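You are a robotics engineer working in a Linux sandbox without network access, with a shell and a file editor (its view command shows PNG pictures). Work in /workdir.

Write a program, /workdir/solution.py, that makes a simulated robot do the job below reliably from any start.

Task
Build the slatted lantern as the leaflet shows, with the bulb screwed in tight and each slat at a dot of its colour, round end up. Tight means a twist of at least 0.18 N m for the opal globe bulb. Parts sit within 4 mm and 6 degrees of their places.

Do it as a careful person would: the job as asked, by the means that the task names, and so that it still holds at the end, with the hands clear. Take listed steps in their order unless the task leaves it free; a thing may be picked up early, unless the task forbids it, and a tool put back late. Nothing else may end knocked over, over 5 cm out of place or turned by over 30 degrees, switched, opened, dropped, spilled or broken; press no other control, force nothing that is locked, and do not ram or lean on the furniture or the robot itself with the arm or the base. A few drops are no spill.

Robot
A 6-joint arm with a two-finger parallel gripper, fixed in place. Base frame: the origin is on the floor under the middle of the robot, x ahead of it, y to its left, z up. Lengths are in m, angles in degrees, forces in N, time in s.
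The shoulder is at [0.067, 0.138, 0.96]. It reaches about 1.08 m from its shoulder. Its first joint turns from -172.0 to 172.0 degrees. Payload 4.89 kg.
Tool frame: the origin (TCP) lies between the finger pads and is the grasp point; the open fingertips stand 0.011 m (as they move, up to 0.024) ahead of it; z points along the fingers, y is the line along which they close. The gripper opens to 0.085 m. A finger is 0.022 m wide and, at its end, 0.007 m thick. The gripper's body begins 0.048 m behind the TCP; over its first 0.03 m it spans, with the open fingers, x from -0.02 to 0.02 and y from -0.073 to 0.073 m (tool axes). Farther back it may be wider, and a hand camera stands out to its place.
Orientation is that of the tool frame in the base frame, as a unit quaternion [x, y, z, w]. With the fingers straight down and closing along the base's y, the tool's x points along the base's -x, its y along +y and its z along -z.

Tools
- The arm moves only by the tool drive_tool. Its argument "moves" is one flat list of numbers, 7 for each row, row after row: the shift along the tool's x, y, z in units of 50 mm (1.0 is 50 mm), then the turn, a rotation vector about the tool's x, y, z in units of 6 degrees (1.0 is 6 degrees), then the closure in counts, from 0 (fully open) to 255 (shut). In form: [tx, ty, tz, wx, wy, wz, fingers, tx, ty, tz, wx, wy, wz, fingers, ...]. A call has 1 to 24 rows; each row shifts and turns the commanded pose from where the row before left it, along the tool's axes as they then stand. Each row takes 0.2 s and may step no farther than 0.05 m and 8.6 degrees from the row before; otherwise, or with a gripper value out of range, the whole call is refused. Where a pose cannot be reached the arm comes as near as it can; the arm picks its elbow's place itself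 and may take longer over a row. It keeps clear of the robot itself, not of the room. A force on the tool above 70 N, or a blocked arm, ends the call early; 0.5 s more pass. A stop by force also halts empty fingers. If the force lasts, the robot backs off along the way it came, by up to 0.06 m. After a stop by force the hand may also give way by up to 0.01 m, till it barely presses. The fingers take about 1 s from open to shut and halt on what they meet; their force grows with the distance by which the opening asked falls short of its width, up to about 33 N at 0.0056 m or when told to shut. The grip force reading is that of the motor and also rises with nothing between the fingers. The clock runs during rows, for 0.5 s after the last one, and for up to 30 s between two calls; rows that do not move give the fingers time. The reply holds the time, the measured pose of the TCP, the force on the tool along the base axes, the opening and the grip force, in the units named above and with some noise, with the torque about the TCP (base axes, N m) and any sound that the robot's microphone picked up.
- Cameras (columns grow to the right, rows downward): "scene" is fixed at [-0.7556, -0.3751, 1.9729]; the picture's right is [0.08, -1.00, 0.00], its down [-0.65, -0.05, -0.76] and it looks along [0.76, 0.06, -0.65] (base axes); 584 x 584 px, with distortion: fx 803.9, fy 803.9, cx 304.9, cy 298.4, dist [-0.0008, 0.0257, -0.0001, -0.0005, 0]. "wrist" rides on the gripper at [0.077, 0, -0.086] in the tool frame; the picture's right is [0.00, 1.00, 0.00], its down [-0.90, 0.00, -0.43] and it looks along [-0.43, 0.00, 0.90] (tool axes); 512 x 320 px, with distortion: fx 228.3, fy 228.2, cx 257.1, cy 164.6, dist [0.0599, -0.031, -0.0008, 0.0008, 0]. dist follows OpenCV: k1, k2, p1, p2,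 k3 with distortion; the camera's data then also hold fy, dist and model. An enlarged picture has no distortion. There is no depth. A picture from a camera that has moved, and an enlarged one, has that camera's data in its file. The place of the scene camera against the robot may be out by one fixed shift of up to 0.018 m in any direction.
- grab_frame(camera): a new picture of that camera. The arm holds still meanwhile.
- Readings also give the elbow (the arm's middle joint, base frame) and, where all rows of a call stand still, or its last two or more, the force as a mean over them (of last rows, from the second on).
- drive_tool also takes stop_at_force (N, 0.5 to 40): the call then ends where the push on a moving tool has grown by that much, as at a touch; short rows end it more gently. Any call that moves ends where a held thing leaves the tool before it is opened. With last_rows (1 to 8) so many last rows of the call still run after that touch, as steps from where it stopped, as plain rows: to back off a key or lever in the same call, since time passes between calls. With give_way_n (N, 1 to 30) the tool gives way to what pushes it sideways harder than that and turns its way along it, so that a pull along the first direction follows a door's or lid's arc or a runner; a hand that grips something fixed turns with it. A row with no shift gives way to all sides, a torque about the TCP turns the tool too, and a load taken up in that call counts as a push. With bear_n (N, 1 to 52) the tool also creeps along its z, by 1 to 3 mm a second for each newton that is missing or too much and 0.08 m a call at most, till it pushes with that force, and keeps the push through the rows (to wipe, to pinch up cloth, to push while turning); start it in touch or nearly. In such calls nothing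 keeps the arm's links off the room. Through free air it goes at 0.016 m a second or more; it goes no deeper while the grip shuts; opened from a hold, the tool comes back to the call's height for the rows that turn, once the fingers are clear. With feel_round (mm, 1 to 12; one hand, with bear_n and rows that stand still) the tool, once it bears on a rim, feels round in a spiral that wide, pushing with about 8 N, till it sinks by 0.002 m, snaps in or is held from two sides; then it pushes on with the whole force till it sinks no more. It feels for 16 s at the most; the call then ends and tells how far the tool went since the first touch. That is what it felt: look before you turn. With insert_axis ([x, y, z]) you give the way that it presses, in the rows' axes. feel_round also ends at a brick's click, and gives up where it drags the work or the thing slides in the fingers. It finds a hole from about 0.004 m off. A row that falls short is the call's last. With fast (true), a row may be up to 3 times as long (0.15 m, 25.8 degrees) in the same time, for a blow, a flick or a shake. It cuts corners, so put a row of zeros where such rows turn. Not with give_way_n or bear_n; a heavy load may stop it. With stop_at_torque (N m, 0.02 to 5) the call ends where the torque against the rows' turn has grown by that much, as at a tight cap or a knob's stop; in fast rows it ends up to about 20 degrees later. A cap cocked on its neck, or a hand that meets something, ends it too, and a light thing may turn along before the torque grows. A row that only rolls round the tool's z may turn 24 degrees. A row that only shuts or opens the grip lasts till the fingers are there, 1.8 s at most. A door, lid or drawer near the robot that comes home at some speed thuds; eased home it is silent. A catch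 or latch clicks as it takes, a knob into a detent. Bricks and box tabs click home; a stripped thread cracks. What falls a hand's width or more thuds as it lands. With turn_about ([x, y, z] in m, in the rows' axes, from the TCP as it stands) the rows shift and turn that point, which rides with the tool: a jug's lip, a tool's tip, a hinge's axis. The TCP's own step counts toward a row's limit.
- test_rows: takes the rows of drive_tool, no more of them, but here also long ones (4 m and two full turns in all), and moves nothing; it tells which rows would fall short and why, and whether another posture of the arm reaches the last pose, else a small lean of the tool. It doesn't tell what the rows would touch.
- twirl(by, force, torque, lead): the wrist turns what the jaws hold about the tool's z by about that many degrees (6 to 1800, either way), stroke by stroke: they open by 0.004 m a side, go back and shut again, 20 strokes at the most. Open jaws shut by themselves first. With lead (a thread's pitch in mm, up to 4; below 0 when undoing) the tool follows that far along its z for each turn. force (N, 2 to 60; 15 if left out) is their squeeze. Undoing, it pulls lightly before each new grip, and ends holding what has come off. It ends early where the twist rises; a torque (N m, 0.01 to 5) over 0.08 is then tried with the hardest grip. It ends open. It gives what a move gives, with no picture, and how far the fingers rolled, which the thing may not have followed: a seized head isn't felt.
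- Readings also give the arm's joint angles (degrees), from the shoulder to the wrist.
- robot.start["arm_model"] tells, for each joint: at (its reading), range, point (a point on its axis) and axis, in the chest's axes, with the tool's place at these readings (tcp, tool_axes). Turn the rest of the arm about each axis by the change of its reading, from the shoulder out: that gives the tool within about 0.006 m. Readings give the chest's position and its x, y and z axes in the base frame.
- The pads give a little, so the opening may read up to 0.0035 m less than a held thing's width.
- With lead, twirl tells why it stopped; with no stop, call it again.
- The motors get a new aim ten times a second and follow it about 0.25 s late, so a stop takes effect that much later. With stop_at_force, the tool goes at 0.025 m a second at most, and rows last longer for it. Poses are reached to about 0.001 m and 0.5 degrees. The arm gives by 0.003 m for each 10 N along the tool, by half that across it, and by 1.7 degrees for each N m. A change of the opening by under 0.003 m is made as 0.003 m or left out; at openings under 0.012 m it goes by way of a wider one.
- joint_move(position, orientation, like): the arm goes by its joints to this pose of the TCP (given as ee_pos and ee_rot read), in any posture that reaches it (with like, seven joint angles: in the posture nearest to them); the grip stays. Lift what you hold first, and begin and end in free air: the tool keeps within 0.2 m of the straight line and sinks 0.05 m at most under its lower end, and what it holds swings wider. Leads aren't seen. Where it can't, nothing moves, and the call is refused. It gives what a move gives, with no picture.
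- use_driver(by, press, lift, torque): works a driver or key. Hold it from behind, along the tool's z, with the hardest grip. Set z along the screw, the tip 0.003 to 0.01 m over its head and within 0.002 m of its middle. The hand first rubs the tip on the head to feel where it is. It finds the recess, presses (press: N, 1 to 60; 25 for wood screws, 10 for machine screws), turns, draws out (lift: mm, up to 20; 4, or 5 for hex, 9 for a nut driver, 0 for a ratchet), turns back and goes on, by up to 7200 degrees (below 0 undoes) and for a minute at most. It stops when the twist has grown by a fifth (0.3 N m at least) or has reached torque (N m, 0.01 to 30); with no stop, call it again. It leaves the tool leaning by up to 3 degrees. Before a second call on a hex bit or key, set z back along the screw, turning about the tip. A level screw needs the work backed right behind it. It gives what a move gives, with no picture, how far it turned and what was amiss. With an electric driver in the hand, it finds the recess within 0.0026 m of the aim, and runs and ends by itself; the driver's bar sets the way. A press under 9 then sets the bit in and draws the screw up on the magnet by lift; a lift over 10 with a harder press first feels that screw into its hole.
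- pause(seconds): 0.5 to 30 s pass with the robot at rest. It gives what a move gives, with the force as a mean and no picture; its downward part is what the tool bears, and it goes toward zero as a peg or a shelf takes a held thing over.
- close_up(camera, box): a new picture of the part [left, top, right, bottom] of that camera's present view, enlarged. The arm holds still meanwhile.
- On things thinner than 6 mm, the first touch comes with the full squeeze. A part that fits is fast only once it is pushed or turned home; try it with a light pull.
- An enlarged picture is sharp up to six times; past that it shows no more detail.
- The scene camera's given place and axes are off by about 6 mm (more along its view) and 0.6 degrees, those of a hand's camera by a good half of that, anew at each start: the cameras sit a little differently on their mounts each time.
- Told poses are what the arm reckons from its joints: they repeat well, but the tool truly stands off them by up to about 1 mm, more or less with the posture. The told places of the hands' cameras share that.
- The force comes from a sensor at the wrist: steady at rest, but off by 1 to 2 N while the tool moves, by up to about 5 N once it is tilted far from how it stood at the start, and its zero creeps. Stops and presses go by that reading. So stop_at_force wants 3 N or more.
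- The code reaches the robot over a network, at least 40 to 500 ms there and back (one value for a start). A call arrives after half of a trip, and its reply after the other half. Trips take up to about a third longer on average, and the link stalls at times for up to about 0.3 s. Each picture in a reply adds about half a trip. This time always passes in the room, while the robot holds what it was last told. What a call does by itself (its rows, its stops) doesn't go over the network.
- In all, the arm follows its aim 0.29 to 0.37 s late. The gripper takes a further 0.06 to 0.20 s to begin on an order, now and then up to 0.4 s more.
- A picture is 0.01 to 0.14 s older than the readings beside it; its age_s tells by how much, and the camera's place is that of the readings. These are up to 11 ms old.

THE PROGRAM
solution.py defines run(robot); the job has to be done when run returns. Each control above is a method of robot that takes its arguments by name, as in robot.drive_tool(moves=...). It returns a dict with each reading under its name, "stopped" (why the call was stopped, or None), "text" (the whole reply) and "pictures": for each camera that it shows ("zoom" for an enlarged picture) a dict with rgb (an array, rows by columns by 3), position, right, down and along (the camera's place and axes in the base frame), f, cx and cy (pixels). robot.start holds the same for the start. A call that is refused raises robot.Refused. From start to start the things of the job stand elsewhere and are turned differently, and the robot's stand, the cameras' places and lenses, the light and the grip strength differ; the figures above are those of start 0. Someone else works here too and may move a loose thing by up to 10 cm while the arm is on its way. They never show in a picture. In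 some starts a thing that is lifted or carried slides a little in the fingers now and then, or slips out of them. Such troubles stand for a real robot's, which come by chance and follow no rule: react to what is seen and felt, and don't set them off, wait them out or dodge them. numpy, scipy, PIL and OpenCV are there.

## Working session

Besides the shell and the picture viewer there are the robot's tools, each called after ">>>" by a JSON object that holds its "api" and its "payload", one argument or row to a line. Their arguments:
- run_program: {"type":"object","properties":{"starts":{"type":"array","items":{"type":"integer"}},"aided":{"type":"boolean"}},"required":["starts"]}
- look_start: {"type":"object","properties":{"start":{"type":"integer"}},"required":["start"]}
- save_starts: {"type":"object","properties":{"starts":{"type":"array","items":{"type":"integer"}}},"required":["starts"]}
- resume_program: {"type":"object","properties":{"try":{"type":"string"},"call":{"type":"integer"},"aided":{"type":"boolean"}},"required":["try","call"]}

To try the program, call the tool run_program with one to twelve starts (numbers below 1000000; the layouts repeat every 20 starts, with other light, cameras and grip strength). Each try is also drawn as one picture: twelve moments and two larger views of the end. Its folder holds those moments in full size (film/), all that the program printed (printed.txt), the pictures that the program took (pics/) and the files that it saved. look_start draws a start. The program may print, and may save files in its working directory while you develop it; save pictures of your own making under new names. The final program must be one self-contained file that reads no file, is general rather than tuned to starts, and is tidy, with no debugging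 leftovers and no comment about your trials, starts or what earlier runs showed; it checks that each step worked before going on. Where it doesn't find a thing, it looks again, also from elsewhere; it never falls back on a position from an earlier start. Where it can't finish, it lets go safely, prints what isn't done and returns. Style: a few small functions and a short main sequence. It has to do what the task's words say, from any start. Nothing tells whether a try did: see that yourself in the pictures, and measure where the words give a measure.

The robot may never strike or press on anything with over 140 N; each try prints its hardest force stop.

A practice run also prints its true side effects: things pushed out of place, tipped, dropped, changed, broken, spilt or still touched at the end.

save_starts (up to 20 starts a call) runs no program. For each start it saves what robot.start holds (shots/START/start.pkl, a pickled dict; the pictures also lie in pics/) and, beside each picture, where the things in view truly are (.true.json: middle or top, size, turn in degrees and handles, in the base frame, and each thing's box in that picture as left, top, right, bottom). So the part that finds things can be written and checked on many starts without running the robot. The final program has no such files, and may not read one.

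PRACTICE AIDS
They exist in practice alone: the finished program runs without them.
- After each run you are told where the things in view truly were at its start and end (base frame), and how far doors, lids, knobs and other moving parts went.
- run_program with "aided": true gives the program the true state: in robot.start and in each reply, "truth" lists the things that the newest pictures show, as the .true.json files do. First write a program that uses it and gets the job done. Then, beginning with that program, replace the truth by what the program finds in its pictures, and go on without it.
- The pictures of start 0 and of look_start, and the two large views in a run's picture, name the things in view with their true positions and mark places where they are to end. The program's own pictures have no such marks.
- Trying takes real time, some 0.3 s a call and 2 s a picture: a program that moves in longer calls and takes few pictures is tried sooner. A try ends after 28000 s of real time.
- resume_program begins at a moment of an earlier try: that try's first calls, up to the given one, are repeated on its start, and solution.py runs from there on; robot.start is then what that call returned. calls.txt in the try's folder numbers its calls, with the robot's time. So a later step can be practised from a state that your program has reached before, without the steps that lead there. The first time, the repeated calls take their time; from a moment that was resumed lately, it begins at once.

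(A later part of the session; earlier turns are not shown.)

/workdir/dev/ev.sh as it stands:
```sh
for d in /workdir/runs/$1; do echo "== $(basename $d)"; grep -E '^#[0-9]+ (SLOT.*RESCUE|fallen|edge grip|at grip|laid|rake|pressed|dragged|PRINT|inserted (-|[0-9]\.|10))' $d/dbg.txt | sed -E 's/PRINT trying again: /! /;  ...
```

>>> {"api": "run_program", "payload": {
  "starts": [21,24,37,20,22,23,26,28,29,31,32,34]
}}

```text
start 21: the program ran to its end; ended at 796 s after 417 calls; force stops 0; side effects: none; picture: runs/037_start21/film.png
truly, at the start (base frame, m): diffuser tube middle [0.307, -0.562, 0.809], turned -135.0 degrees; red slat middle [0.722, -0.295, 0.834], turned -45.0 degrees; plain slat middle [0.422, -0.481, 0.834], turned -45.0 degrees; blue slat middle [0.692, -0.324, 0.834], turned -45.0 degrees; red slat middle [0.452, -0.452, 0.834], turned -45.0 degrees; plain slat middle [0.393, -0.511, 0.834], turned -45.0 degrees; blue slat middle [0.752, -0.265, 0.834], turned -45.0 degrees; red slat middle [0.636, -0.268, 0.834], turned -45.0 degrees; plain slat middle [0.449, -0.568, 0.834], turned -45.0 degrees; blue slat middle [0.509, -0.508, 0.834], turned -45.0 degrees; red slat middle [0.479, -0.538, 0.834], turned -45.0 degrees; plain slat middle [0.666, -0.238, 0.834], turned -45.0 degrees; blue slat middle [0.695, -0.208, 0.834], turned -45.0 degrees; lantern lid middle [0.414, -0.659, 0.782], turned -135.0 degrees; opal globe bulb middle [0.784, -0.17, 0.791], turned -135.0 degrees; lantern foot middle [0.59, -0.406, 0.791], turned -135.0 degrees
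truly, at the end (base frame, m): diffuser tube middle [0.59, -0.405, 0.835], turned -135.0 degrees; red slat middle [0.62, -0.435, 0.84], turned -133.0 degrees; plain slat middle [0.549, -0.396, 0.84], turned -105.0 degrees; red slat middle [0.559, -0.377, 0.84], turned -134.0 degrees; blue slat middle [0.549, -0.418, 0.84], turned -74.0 degrees; plain slat middle [0.58, -0.447, 0.84], turned -14.0 degrees; blue slat middle [0.578, -0.366, 0.84], turned 16.0 degrees; red slat middle [0.561, -0.436, 0.84], turned -43.0 degrees; plain slat middle [0.6, -0.365, 0.84], turned -14.0 degrees; blue slat middle [0.602, -0.448, 0.84], turned 16.0 degrees; lantern lid middle [0.591, -0.406, 0.924], turned -135.0 degrees; lantern foot middle [0.59, -0.406, 0.791], turned -134.0 degrees; grey craft board middle [0.583, -0.399, 0.76], turned -135.0 degrees

start 24: the program ran to its end; ended at 747 s after 411 calls; force stops 0; side effects: none; picture: runs/037_start24/film.png
truly, at the start (base frame, m): diffuser tube middle [0.201, -0.526, 0.809], turned -135.0 degrees; red slat middle [0.616, -0.259, 0.834], turned -45.0 degrees; plain slat middle [0.316, -0.446, 0.834], turned -45.0 degrees; blue slat middle [0.586, -0.289, 0.834], turned -45.0 degrees; red slat middle [0.346, -0.416, 0.834], turned -45.0 degrees; plain slat middle [0.287, -0.476, 0.834], turned -45.0 degrees; blue slat middle [0.646, -0.23, 0.834], turned -45.0 degrees; red slat middle [0.53, -0.232, 0.834], turned -45.0 degrees; plain slat middle [0.343, -0.532, 0.834], turned -45.0 degrees; blue slat middle [0.403, -0.473, 0.834], turned -45.0 degrees; red slat middle [0.373, -0.503, 0.834], turned -45.0 degrees; plain slat middle [0.56, -0.203, 0.834], turned -45.0 degrees; blue slat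 middle [0.589, -0.173, 0.834], turned -45.0 degrees; lantern lid middle [0.308, -0.624, 0.782], turned -135.0 degrees; opal globe bulb middle [0.678, -0.134, 0.791], turned -135.0 degrees
truly, at the end (base frame, m): diffuser tube middle [0.484, -0.37, 0.835], turned -135.0 degrees; plain slat middle [0.443, -0.361, 0.84], turned -104.0 degrees; red slat middle [0.453, -0.341, 0.84], turned -134.0 degrees; blue slat middle [0.443, -0.382, 0.84], turned -74.0 degrees; plain slat middle [0.474, -0.412, 0.84], turned -14.0 degrees; blue slat middle [0.471, -0.33, 0.84], turned 16.0 degrees; red slat middle [0.455, -0.401, 0.84], turned -43.0 degrees; plain slat middle [0.494, -0.33, 0.84], turned -14.0 degrees; lantern lid middle [0.485, -0.371, 0.924], turned -135.0 degrees; lantern foot middle [0.484, -0.371, 0.791], turned -134.0 degrees; grey craft board middle [0.477, -0.364, 0.76], turned -135.0 degrees

start 37: the program ran to its end; ended at 791 s after 441 calls; force stops 0; side effects: none; picture: runs/037_start37/film.png
truly, at the start (base frame, m): diffuser tube middle [0.271, -0.385, 0.809], turned -135.0 degrees; red slat middle [0.687, -0.118, 0.834], turned -45.0 degrees; plain slat middle [0.387, -0.305, 0.834], turned -45.0 degrees; blue slat middle [0.657, -0.148, 0.834], turned -45.0 degrees; red slat middle [0.417, -0.275, 0.834], turned -45.0 degrees; plain slat middle [0.357, -0.334, 0.834], turned -45.0 degrees; blue slat middle [0.717, -0.088, 0.834], turned -45.0 degrees; red slat middle [0.601, -0.091, 0.834], turned -45.0 degrees; plain slat middle [0.414, -0.391, 0.834], turned -45.0 degrees; blue slat middle [0.473, -0.331, 0.834], turned -45.0 degrees; red slat middle [0.444, -0.361, 0.834], turned -45.0 degrees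; plain slat middle [0.63, -0.061, 0.834], turned -45.0 degrees; blue slat middle [0.66, -0.032, 0.834], turned -45.0 degrees; lantern lid middle [0.379, -0.482, 0.782], turned -135.0 degrees; opal globe bulb middle [0.748, 0.007, 0.791], turned -135.0 degrees; lantern foot middle [0.554, -0.229, 0.791], turned -135.0 degrees
truly, at the end (base frame, m): diffuser tube middle [0.554, -0.229, 0.835], turned -135.0 degrees; plain slat middle [0.513, -0.219, 0.84], turned -103.0 degrees; red slat middle [0.524, -0.2, 0.84], turned -134.0 degrees; plain slat middle [0.595, -0.239, 0.84], turned -104.0 degrees; blue slat middle [0.514, -0.241, 0.84], turned -74.0 degrees; red slat middle [0.583, -0.199, 0.84], turned -44.0 degrees; plain slat middle [0.544, -0.27, 0.84], turned -14.0 degrees; blue slat middle [0.543, -0.189, 0.84], turned 17.0 degrees; red slat middle [0.525, -0.26, 0.84], turned -44.0 degrees; plain slat middle [0.564, -0.188, 0.84], turned -14.0 degrees; lantern lid middle [0.555, -0.228, 0.924], turned -135.0 degrees; lantern foot middle [0.554, -0.229, 0.791], turned -134.0 degrees; grey craft board middle [0.547, -0.222, 0.76], turned -135.0 degrees

start 20: the program ran to its end; ended at 782 s after 420 calls; force stops 0; side effects: none; picture: runs/037_start20/film.png
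truly, at the start (base frame, m): diffuser tube middle [0.236, -0.491, 0.809], turned -135.0 degrees; red slat middle [0.652, -0.224, 0.834], turned -45.0 degrees; plain slat middle [0.352, -0.411, 0.834], turned -45.0 degrees; blue slat middle [0.622, -0.254, 0.834], turned -45.0 degrees; red slat middle [0.381, -0.381, 0.834], turned -45.0 degrees; plain slat middle [0.322, -0.44, 0.834], turned -45.0 degrees; blue slat middle [0.681, -0.194, 0.834], turned -45.0 degrees; red slat middle [0.565, -0.197, 0.834], turned -45.0 degrees; plain slat middle [0.379, -0.497, 0.834], turned -45.0 degrees; blue slat middle [0.438, -0.437, 0.834], turned -45.0 degrees; red slat middle [0.408, -0.467, 0.834], turned -45.0 degrees; plain slat middle [0.595, -0.167, 0.834], turned -45.0 degrees; blue slat middle [0.625, -0.138, 0.834], turned -45.0 degrees; lantern lid middle [0.344, -0.588, 0.782], turned -135.0 degrees; opal globe bulb middle [0.713, -0.099, 0.791], turned -135.0 degrees; lantern foot middle [0.519, -0.335, 0.791], turned -135.0 degrees
truly, at the end (base frame, m): diffuser tube middle [0.519, -0.334, 0.835], turned -135.0 degrees; red slat middle [0.55, -0.364, 0.84], turned -133.0 degrees; plain slat middle [0.477, -0.325, 0.84], turned -104.0 degrees; blue slat middle [0.559, -0.323, 0.84], turned -74.0 degrees; red slat middle [0.489, -0.306, 0.84], turned -133.0 degrees; plain slat middle [0.56, -0.345, 0.84], turned -103.0 degrees; blue slat middle [0.479, -0.347, 0.84], turned -74.0 degrees; red slat middle [0.548, -0.305, 0.84], turned -43.0 degrees; plain slat middle [0.509, -0.376, 0.84], turned -12.0 degrees; blue slat middle [0.507, -0.295, 0.84], turned 17.0 degrees; red slat middle [0.49, -0.366, 0.84], turned -44.0 degrees; plain slat middle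 [0.529, -0.294, 0.84], turned -13.0 degrees; blue slat middle [0.531, -0.375, 0.84], turned 16.0 degrees; lantern lid middle [0.52, -0.335, 0.924], turned -135.0 degrees; lantern foot middle [0.519, -0.335, 0.791], turned -134.0 degrees; grey craft board middle [0.512, -0.328, 0.76], turned -135.0 degrees

start 22: the program ran to its end; ended at 837 s after 448 calls; force stops 0; side effects: none; picture: runs/037_start22/film.png
truly, at the start (base frame, m): diffuser tube middle [0.271, -0.455, 0.809], turned -135.0 degrees; red slat middle [0.687, -0.189, 0.834], turned -45.0 degrees; plain slat middle [0.387, -0.375, 0.834], turned -45.0 degrees; blue slat middle [0.657, -0.218, 0.834], turned -45.0 degrees; red slat middle [0.417, -0.346, 0.834], turned -45.0 degrees; plain slat middle [0.357, -0.405, 0.834], turned -45.0 degrees; blue slat middle [0.717, -0.159, 0.834], turned -45.0 degrees; red slat middle [0.601, -0.162, 0.834], turned -45.0 degrees; plain slat middle [0.414, -0.462, 0.834], turned -45.0 degrees; blue slat middle [0.473, -0.402, 0.834], turned -45.0 degrees; red slat middle [0.444, -0.432, 0.834], turned -45.0 degrees; plain slat middle [0.63, -0.132, 0.834], turned -45.0 degrees; blue slat middle [0.66, -0.102, 0.834], turned -45.0 degrees; lantern lid middle [0.379, -0.553, 0.782], turned -135.0 degrees; opal globe bulb middle [0.748, -0.063, 0.791], turned -135.0 degrees; lantern foot middle [0.554, -0.3, 0.791], turned -135.0 degrees
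truly, at the end (base frame, m): diffuser tube middle [0.554, -0.3, 0.835], turned -135.0 degrees; red slat middle [0.585, -0.329, 0.84], turned -133.0 degrees; plain slat middle [0.513, -0.29, 0.84], turned -104.0 degrees; red slat middle [0.524, -0.271, 0.84], turned -133.0 degrees; blue slat middle [0.513, -0.312, 0.84], turned -73.0 degrees; plain slat middle [0.545, -0.341, 0.84], turned -14.0 degrees; blue slat middle [0.542, -0.259, 0.84], turned 16.0 degrees; red slat middle [0.525, -0.33, 0.84], turned -44.0 degrees; plain slat middle [0.564, -0.259, 0.84], turned -14.0 degrees; lantern lid middle [0.554, -0.3, 0.924], turned -131.0 degrees; lantern foot middle [0.554, -0.3, 0.791], turned -134.0 degrees; grey craft board middle [0.547, -0.293, 0.76], turned -135.0 degrees

start 23: the program ran to its end; ended at 784 s after 444 calls; force stops 0; side effects: none; picture: runs/037_start23/film.png
truly, at the start (base frame, m): diffuser tube middle [0.378, -0.42, 0.809], turned -135.0 degrees; red slat middle [0.793, -0.153, 0.834], turned -45.0 degrees; plain slat middle [0.493, -0.34, 0.834], turned -45.0 degrees; blue slat middle [0.763, -0.183, 0.834], turned -45.0 degrees; red slat middle [0.523, -0.31, 0.834], turned -45.0 degrees; plain slat middle [0.463, -0.37, 0.834], turned -45.0 degrees; blue slat middle [0.823, -0.123, 0.834], turned -45.0 degrees; red slat middle [0.707, -0.126, 0.834], turned -45.0 degrees; plain slat middle [0.52, -0.426, 0.834], turned -45.0 degrees; blue slat middle [0.579, -0.367, 0.834], turned -45.0 degrees; red slat middle [0.55, -0.396, 0.834], turned -45.0 degrees; plain slat middle [0.736, -0.097, 0.834], turned -45.0 degrees; blue slat middle [0.766, -0.067, 0.834], turned -45.0 degrees; lantern lid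 middle [0.485, -0.518, 0.782], turned -135.0 degrees; opal globe bulb middle [0.855, -0.028, 0.791], turned -135.0 degrees
truly, at the end (base frame, m): diffuser tube middle [0.66, -0.264, 0.835], turned -135.0 degrees; red slat middle [0.691, -0.293, 0.84], turned -133.0 degrees; plain slat middle [0.62, -0.254, 0.84], turned -104.0 degrees; blue slat middle [0.701, -0.253, 0.84], turned -74.0 degrees; red slat middle [0.629, -0.234, 0.84], turned -134.0 degrees; plain slat middle [0.701, -0.274, 0.84], turned -103.0 degrees; blue slat middle [0.62, -0.276, 0.84], turned -73.0 degrees; red slat middle [0.69, -0.233, 0.84], turned -44.0 degrees; plain slat middle [0.65, -0.305, 0.84], turned -14.0 degrees; blue slat middle [0.649, -0.224, 0.84], turned 17.0 degrees; red slat middle [0.631, -0.296, 0.84], turned -44.0 degrees; plain slat middle [0.67, -0.224, 0.84], turned -13.0 degrees; blue slat middle [0.672, -0.305, 0.84], turned 16.0 degrees; lantern lid middle [0.66, -0.265, 0.924], turned -135.0 degrees; lantern foot middle [0.66, -0.264, 0.791], turned -134.0 degrees; grey craft board middle [0.653, -0.257, 0.76], turned -135.0 degrees

start 26: the program ran to its end; ended at 988 s after 519 calls; force stops 0; side effects: none; picture: runs/037_start26/film.png
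truly, at the start (base frame, m): diffuser tube middle [0.342, -0.455, 0.809], turned -135.0 degrees; red slat middle [0.758, -0.189, 0.834], turned -45.0 degrees; plain slat middle [0.458, -0.375, 0.834], turned -45.0 degrees; blue slat middle [0.728, -0.218, 0.834], turned -45.0 degrees; red slat middle [0.487, -0.346, 0.834], turned -45.0 degrees; plain slat middle [0.428, -0.405, 0.834], turned -45.0 degrees; blue slat middle [0.787, -0.159, 0.834], turned -45.0 degrees; red slat middle [0.671, -0.162, 0.834], turned -45.0 degrees; plain slat middle [0.485, -0.462, 0.834], turned -45.0 degrees; blue slat middle [0.544, -0.402, 0.834], turned -45.0 degrees; red slat middle [0.514, -0.432, 0.834], turned -45.0 degrees; plain slat middle [0.701, -0.132, 0.834], turned -45.0 degrees; blue slat middle [0.731, -0.102, 0.834], turned -45.0 degrees; lantern lid middle [0.45, -0.553, 0.782], turned -135.0 degrees; opal globe bulb middle [0.819, -0.063, 0.791], turned -135.0 degrees; lantern foot middle [0.625, -0.3, 0.791], turned -135.0 degrees
truly, at the end (base frame, m): diffuser tube middle [0.625, -0.299, 0.835], turned -135.0 degrees; plain slat middle [0.584, -0.29, 0.84], turned 76.0 degrees; blue slat middle [0.665, -0.288, 0.84], turned -73.0 degrees; red slat middle [0.594, -0.271, 0.84], turned -133.0 degrees; plain slat middle [0.666, -0.31, 0.84], turned -104.0 degrees; blue slat middle [0.585, -0.312, 0.84], turned -75.0 degrees; red slat middle [0.654, -0.269, 0.84], turned -43.0 degrees; plain slat middle [0.615, -0.341, 0.84], turned -12.0 degrees; blue slat middle [0.613, -0.26, 0.84], turned 16.0 degrees; red slat middle [0.596, -0.33, 0.84], turned -44.0 degrees; plain slat middle [0.635, -0.259, 0.84], turned -12.0 degrees; lantern lid middle [0.625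, -0.3, 0.924], turned -141.0 degrees; lantern foot middle [0.625, -0.3, 0.791], turned -134.0 degrees; grey craft board middle [0.618, -0.293, 0.76], turned -135.0 degrees

start 28: the program ran to its end; ended at 869 s after 421 calls; force stops 0; side effects: none; picture: runs/037_start28/film.png
truly, at the start (base frame, m): diffuser tube middle [0.378, -0.491, 0.809], turned -135.0 degrees; red slat middle [0.793, -0.224, 0.834], turned -45.0 degrees; plain slat middle [0.493, -0.411, 0.834], turned -45.0 degrees; blue slat middle [0.763, -0.254, 0.834], turned -45.0 degrees; red slat middle [0.523, -0.381, 0.834], turned -45.0 degrees; plain slat middle [0.463, -0.44, 0.834], turned -45.0 degrees; blue slat middle [0.823, -0.194, 0.834], turned -45.0 degrees; red slat middle [0.707, -0.197, 0.834], turned -45.0 degrees; plain slat middle [0.52, -0.497, 0.834], turned -45.0 degrees; blue slat middle [0.579, -0.437, 0.834], turned -45.0 degrees; red slat middle [0.55, -0.467, 0.834], turned -45.0 degrees; plain slat middle [0.736, -0.167, 0.834], turned -45.0 degrees; blue slat middle [0.766, -0.138, 0.834], turned -45.0 degrees; lantern lid middle [0.485, -0.588, 0.782], turned -135.0 degrees; opal globe bulb middle [0.855, -0.099, 0.791], turned -135.0 degrees; lantern foot middle [0.66, -0.335, 0.791], turned -135.0 degrees
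truly, at the end (base frame, m): diffuser tube middle [0.66, -0.335, 0.835], turned -135.0 degrees; plain slat middle [0.62, -0.325, 0.84], turned -103.0 degrees; blue slat middle [0.701, -0.324, 0.84], turned -74.0 degrees; red slat middle [0.63, -0.306, 0.84], turned -134.0 degrees; plain slat middle [0.701, -0.345, 0.84], turned -104.0 degrees; blue slat middle [0.672, -0.375, 0.84], turned 17.0 degrees; red slat middle [0.689, -0.305, 0.84], turned -43.0 degrees; plain slat middle [0.65, -0.376, 0.84], turned -14.0 degrees; blue slat middle [0.649, -0.295, 0.84], turned 16.0 degrees; red slat middle [0.631, -0.366, 0.84], turned -43.0 degrees; plain slat middle [0.67, -0.295, 0.84], turned -14.0 degrees; blue slat middle [0.62, -0.347, 0.84], turned -74.0 degrees; lantern lid middle [0.66, -0.334, 0.924], turned -135.0 degrees; lantern foot middle [0.66, -0.335, 0.791], turned -134.0 degrees; grey craft board middle [0.653, -0.328, 0.76], turned -135.0 degrees

start 29: the program ran to its end; ended at 836 s after 448 calls; force stops 0; side effects: none; picture: runs/037_start29/film.png
truly, at the start (base frame, m): diffuser tube middle [0.378, -0.42, 0.809], turned -135.0 degrees; red slat middle [0.793, -0.153, 0.834], turned -45.0 degrees; plain slat middle [0.493, -0.34, 0.834], turned -45.0 degrees; blue slat middle [0.763, -0.183, 0.834], turned -45.0 degrees; red slat middle [0.523, -0.31, 0.834], turned -45.0 degrees; plain slat middle [0.463, -0.37, 0.834], turned -45.0 degrees; blue slat middle [0.823, -0.124, 0.834], turned -45.0 degrees; red slat middle [0.707, -0.126, 0.834], turned -45.0 degrees; plain slat middle [0.52, -0.426, 0.834], turned -45.0 degrees; blue slat middle [0.579, -0.367, 0.834], turned -45.0 degrees; red slat middle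 [0.55, -0.397, 0.834], turned -45.0 degrees; plain slat middle [0.736, -0.097, 0.834], turned -45.0 degrees; blue slat middle [0.766, -0.067, 0.834], turned -45.0 degrees; lantern lid middle [0.485, -0.518, 0.782], turned -135.0 degrees; opal globe bulb middle [0.855, -0.028, 0.791], turned -135.0 degrees; lantern foot middle [0.66, -0.265, 0.791], turned -135.0 degrees
truly, at the end (base frame, m): diffuser tube middle [0.66, -0.264, 0.835], turned -135.0 degrees; plain slat middle [0.619, -0.255, 0.84], turned -104.0 degrees; blue slat middle [0.701, -0.253, 0.84], turned -74.0 degrees; red slat middle [0.63, -0.235, 0.84], turned -134.0 degrees; plain slat middle [0.701, -0.275, 0.84], turned -103.0 degrees; blue slat middle [0.62, -0.276, 0.84], turned -74.0 degrees; red slat middle [0.689, -0.234, 0.84], turned -43.0 degrees; plain slat middle [0.65, -0.307, 0.84], turned -14.0 degrees; blue slat middle [0.649, -0.224, 0.84], turned 16.0 degrees; red slat middle [0.631, -0.295, 0.84], turned -43.0 degrees; plain slat middle [0.67, -0.224, 0.84], turned -14.0 degrees; lantern lid middle [0.66, -0.264, 0.924], turned -135.0 degrees; lantern foot middle [0.66, -0.265, 0.791], turned -134.0 degrees; grey craft board middle [0.653, -0.258, 0.76], turned -135.0 degrees

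start 31: the program ran to its end; ended at 824 s after 429 calls; force stops 0; side effects: none; picture: runs/037_start31/film.png
truly, at the start (base frame, m): diffuser tube middle [0.307, -0.491, 0.809], turned -135.0 degrees; red slat middle [0.722, -0.224, 0.834], turned -45.0 degrees; plain slat middle [0.422, -0.411, 0.834], turned -45.0 degrees; blue slat middle [0.693, -0.254, 0.834], turned -45.0 degrees; red slat middle [0.452, -0.381, 0.834], turned -45.0 degrees; plain slat middle [0.393, -0.44, 0.834], turned -45.0 degrees; blue slat middle [0.752, -0.194, 0.834], turned -45.0 degrees; red slat middle [0.636, -0.197, 0.834], turned -45.0 degrees; plain slat middle [0.449, -0.497, 0.834], turned -45.0 degrees; blue slat middle [0.509, -0.437, 0.834], turned -45.0 degrees; red slat middle [0.479, -0.467, 0.834], turned -45.0 degrees; plain slat middle [0.666, -0.167, 0.834], turned -45.0 degrees; blue slat middle [0.695, -0.138, 0.834], turned -45.0 degrees; lantern lid middle [0.414, -0.588, 0.782], turned -135.0 degrees; opal globe bulb middle [0.784, -0.099, 0.791], turned -135.0 degrees; lantern foot middle [0.59, -0.335, 0.791], turned -135.0 degrees
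truly, at the end (base frame, m): diffuser tube middle [0.59, -0.334, 0.835], turned -135.0 degrees; red slat middle [0.62, -0.364, 0.84], turned -133.0 degrees; plain slat middle [0.549, -0.325, 0.84], turned -103.0 degrees; blue slat middle [0.63, -0.324, 0.84], turned -74.0 degrees; red slat middle [0.559, -0.306, 0.84], turned -134.0 degrees; blue slat middle [0.601, -0.375, 0.84], turned 16.0 degrees; red slat middle [0.619, -0.305, 0.84], turned -44.0 degrees; plain slat middle [0.579, -0.376, 0.84], turned -14.0 degrees; blue slat middle [0.578, -0.295, 0.84], turned 17.0 degrees; red slat middle [0.561, -0.365, 0.84], turned -44.0 degrees; plain slat middle [0.6, -0.294, 0.84], turned -14.0 degrees; blue slat middle [0.549, -0.347, 0.84], turned -74.0 degrees; lantern lid middle [0.591, -0.335, 0.924], turned -135.0 degrees; lantern foot middle [0.59, -0.335, 0.791], turned -134.0 degrees; grey craft board middle [0.583, -0.328, 0.76], turned -135.0 degrees

start 32: the program ran to its end; ended at 835 s after 430 calls; force stops 0; side effects: none; picture: runs/037_start32/film.png
truly, at the start (base frame, m): diffuser tube middle [0.201, -0.455, 0.809], turned -135.0 degrees; red slat middle [0.616, -0.188, 0.834], turned -45.0 degrees; plain slat middle [0.316, -0.375, 0.834], turned -45.0 degrees; blue slat middle [0.586, -0.218, 0.834], turned -45.0 degrees; red slat middle [0.346, -0.345, 0.834], turned -45.0 degrees; plain slat middle [0.287, -0.405, 0.834], turned -45.0 degrees; blue slat middle [0.646, -0.159, 0.834], turned -45.0 degrees; red slat middle [0.53, -0.162, 0.834], turned -45.0 degrees; plain slat middle [0.343, -0.461, 0.834], turned -45.0 degrees; blue slat middle [0.403, -0.402, 0.834], turned -45.0 degrees; red slat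 middle [0.373, -0.432, 0.834], turned -45.0 degrees; plain slat middle [0.56, -0.132, 0.834], turned -45.0 degrees; blue slat middle [0.589, -0.102, 0.834], turned -45.0 degrees; lantern lid middle [0.308, -0.553, 0.782], turned -135.0 degrees; opal globe bulb middle [0.678, -0.063, 0.791], turned -135.0 degrees; lantern foot middle [0.484, -0.3, 0.791], turned -135.0 degrees
truly, at the end (base frame, m): diffuser tube middle [0.484, -0.299, 0.835], turned -135.0 degrees; plain slat middle [0.442, -0.29, 0.84], turned -104.0 degrees; blue slat middle [0.524, -0.288, 0.84], turned -73.0 degrees; red slat middle [0.452, -0.27, 0.84], turned -134.0 degrees; red slat middle [0.513, -0.269, 0.84], turned -43.0 degrees; plain slat middle [0.474, -0.341, 0.84], turned -14.0 degrees; blue slat middle [0.472, -0.259, 0.84], turned 17.0 degrees; red slat middle [0.455, -0.33, 0.84], turned -43.0 degrees; plain slat middle [0.493, -0.259, 0.84], turned -13.0 degrees; blue slat middle [0.443, -0.312, 0.84], turned -73.0 degrees; lantern lid middle [0.484, -0.299, 0.924], turned -135.0 degrees; lantern foot middle [0.484, -0.3, 0.791], turned -134.0 degrees; grey craft board middle [0.477, -0.293, 0.76], turned -135.0 degrees

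start 34: the program ran to its end; ended at 748 s after 427 calls; force stops 0; side effects: none; picture: runs/037_start34/film.png
truly, at the start (base frame, m): diffuser tube middle [0.272, -0.597, 0.809], turned -135.0 degrees; red slat middle [0.687, -0.33, 0.834], turned -45.0 degrees; plain slat middle [0.387, -0.517, 0.834], turned -45.0 degrees; blue slat middle [0.657, -0.36, 0.834], turned -45.0 degrees; red slat middle [0.417, -0.487, 0.834], turned -45.0 degrees; plain slat middle [0.357, -0.546, 0.834], turned -45.0 degrees; blue slat middle [0.717, -0.3, 0.834], turned -45.0 degrees; red slat middle [0.601, -0.303, 0.834], turned -45.0 degrees; plain slat middle [0.414, -0.603, 0.834], turned -45.0 degrees; blue slat middle [0.473, -0.543, 0.834], turned -45.0 degrees; red slat middle [0.444, -0.573, 0.834], turned -45.0 degrees; plain slat middle [0.63, -0.273, 0.834], turned -45.0 degrees; blue slat middle [0.66, -0.244, 0.834], turned -45.0 degrees; lantern lid middle [0.379, -0.694, 0.782], turned -135.0 degrees; opal globe bulb middle [0.748, -0.205, 0.791], turned -135.0 degrees; lantern foot middle [0.554, -0.441, 0.791], turned -135.0 degrees
truly, at the end (base frame, m): diffuser tube middle [0.554, -0.441, 0.835], turned -135.0 degrees; red slat middle [0.585, -0.47, 0.84], turned -134.0 degrees; plain slat middle [0.513, -0.431, 0.84], turned -104.0 degrees; blue slat middle [0.595, -0.429, 0.84], turned -73.0 degrees; red slat middle [0.524, -0.412, 0.84], turned -134.0 degrees; blue slat middle [0.514, -0.453, 0.84], turned -74.0 degrees; red slat middle [0.583, -0.411, 0.84], turned -44.0 degrees; plain slat middle [0.545, -0.482, 0.84], turned -13.0 degrees; blue slat middle [0.542, -0.401, 0.84], turned 16.0 degrees; red slat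 middle [0.525, -0.472, 0.84], turned -43.0 degrees; plain slat middle [0.564, -0.4, 0.84], turned -14.0 degrees; blue slat middle [0.566, -0.481, 0.84], turned 17.0 degrees; lantern lid middle [0.555, -0.441, 0.924], turned -135.0 degrees; lantern foot middle [0.554, -0.441, 0.791], turned -134.0 degrees; grey craft board middle [0.547, -0.434, 0.76], turned -135.0 degrees
```

```bash
cd /workdir; sh dev/ev.sh '037*' 150 30; cat runs/037*/printed.txt | sort | uniq -c
```

```text
== 037_start20
#237 inserted 6.6 [0.0 -1.2 -0.1]
== 037_start21
== 037_start22
#404 ! the lid is not to be seen
== 037_start23
#114 ! (stopped in row 7; the commanded pose is now the measured one)
== 037_start24
== 037_start26
#230 ! (stopped in row 6; the commanded pose is now the measured one)
#247 SLOT 5 plain RESCUE
#267 fallen plain 0.7 [521.3 -311.2 777.5] tilt 96.9 way 45.4 true []
#276 edge grip [0.0 20.8 -2.2] tilt 23.0 way -119.9
#281 at grip [-0.7 -0.3 -1.1] [2.8 0.3 -1.1]
#290 laid [0.9 -0.2 0.4] [-2.5 -0.6 3.2]
#301 fallen plain 0.7 [478.7 -544.6 795.3] tilt 62.4 way -164.8 true []
#307 at grip [-0.7 0.9 -0.3] [4.8 1.4 -3.4]
#475 ! the lid is not to be seen
== 037_start28
== 037_start29
#255 ! (stopped in row 7; the commanded pose is now the measured one)
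== 037_start31
#146 inserted 7.6 [0.8 0.0 1.9]
#240 inserted 7.3 [0.5 0.5 1.6]
== 037_start32
== 037_start34
== 037_start37
```

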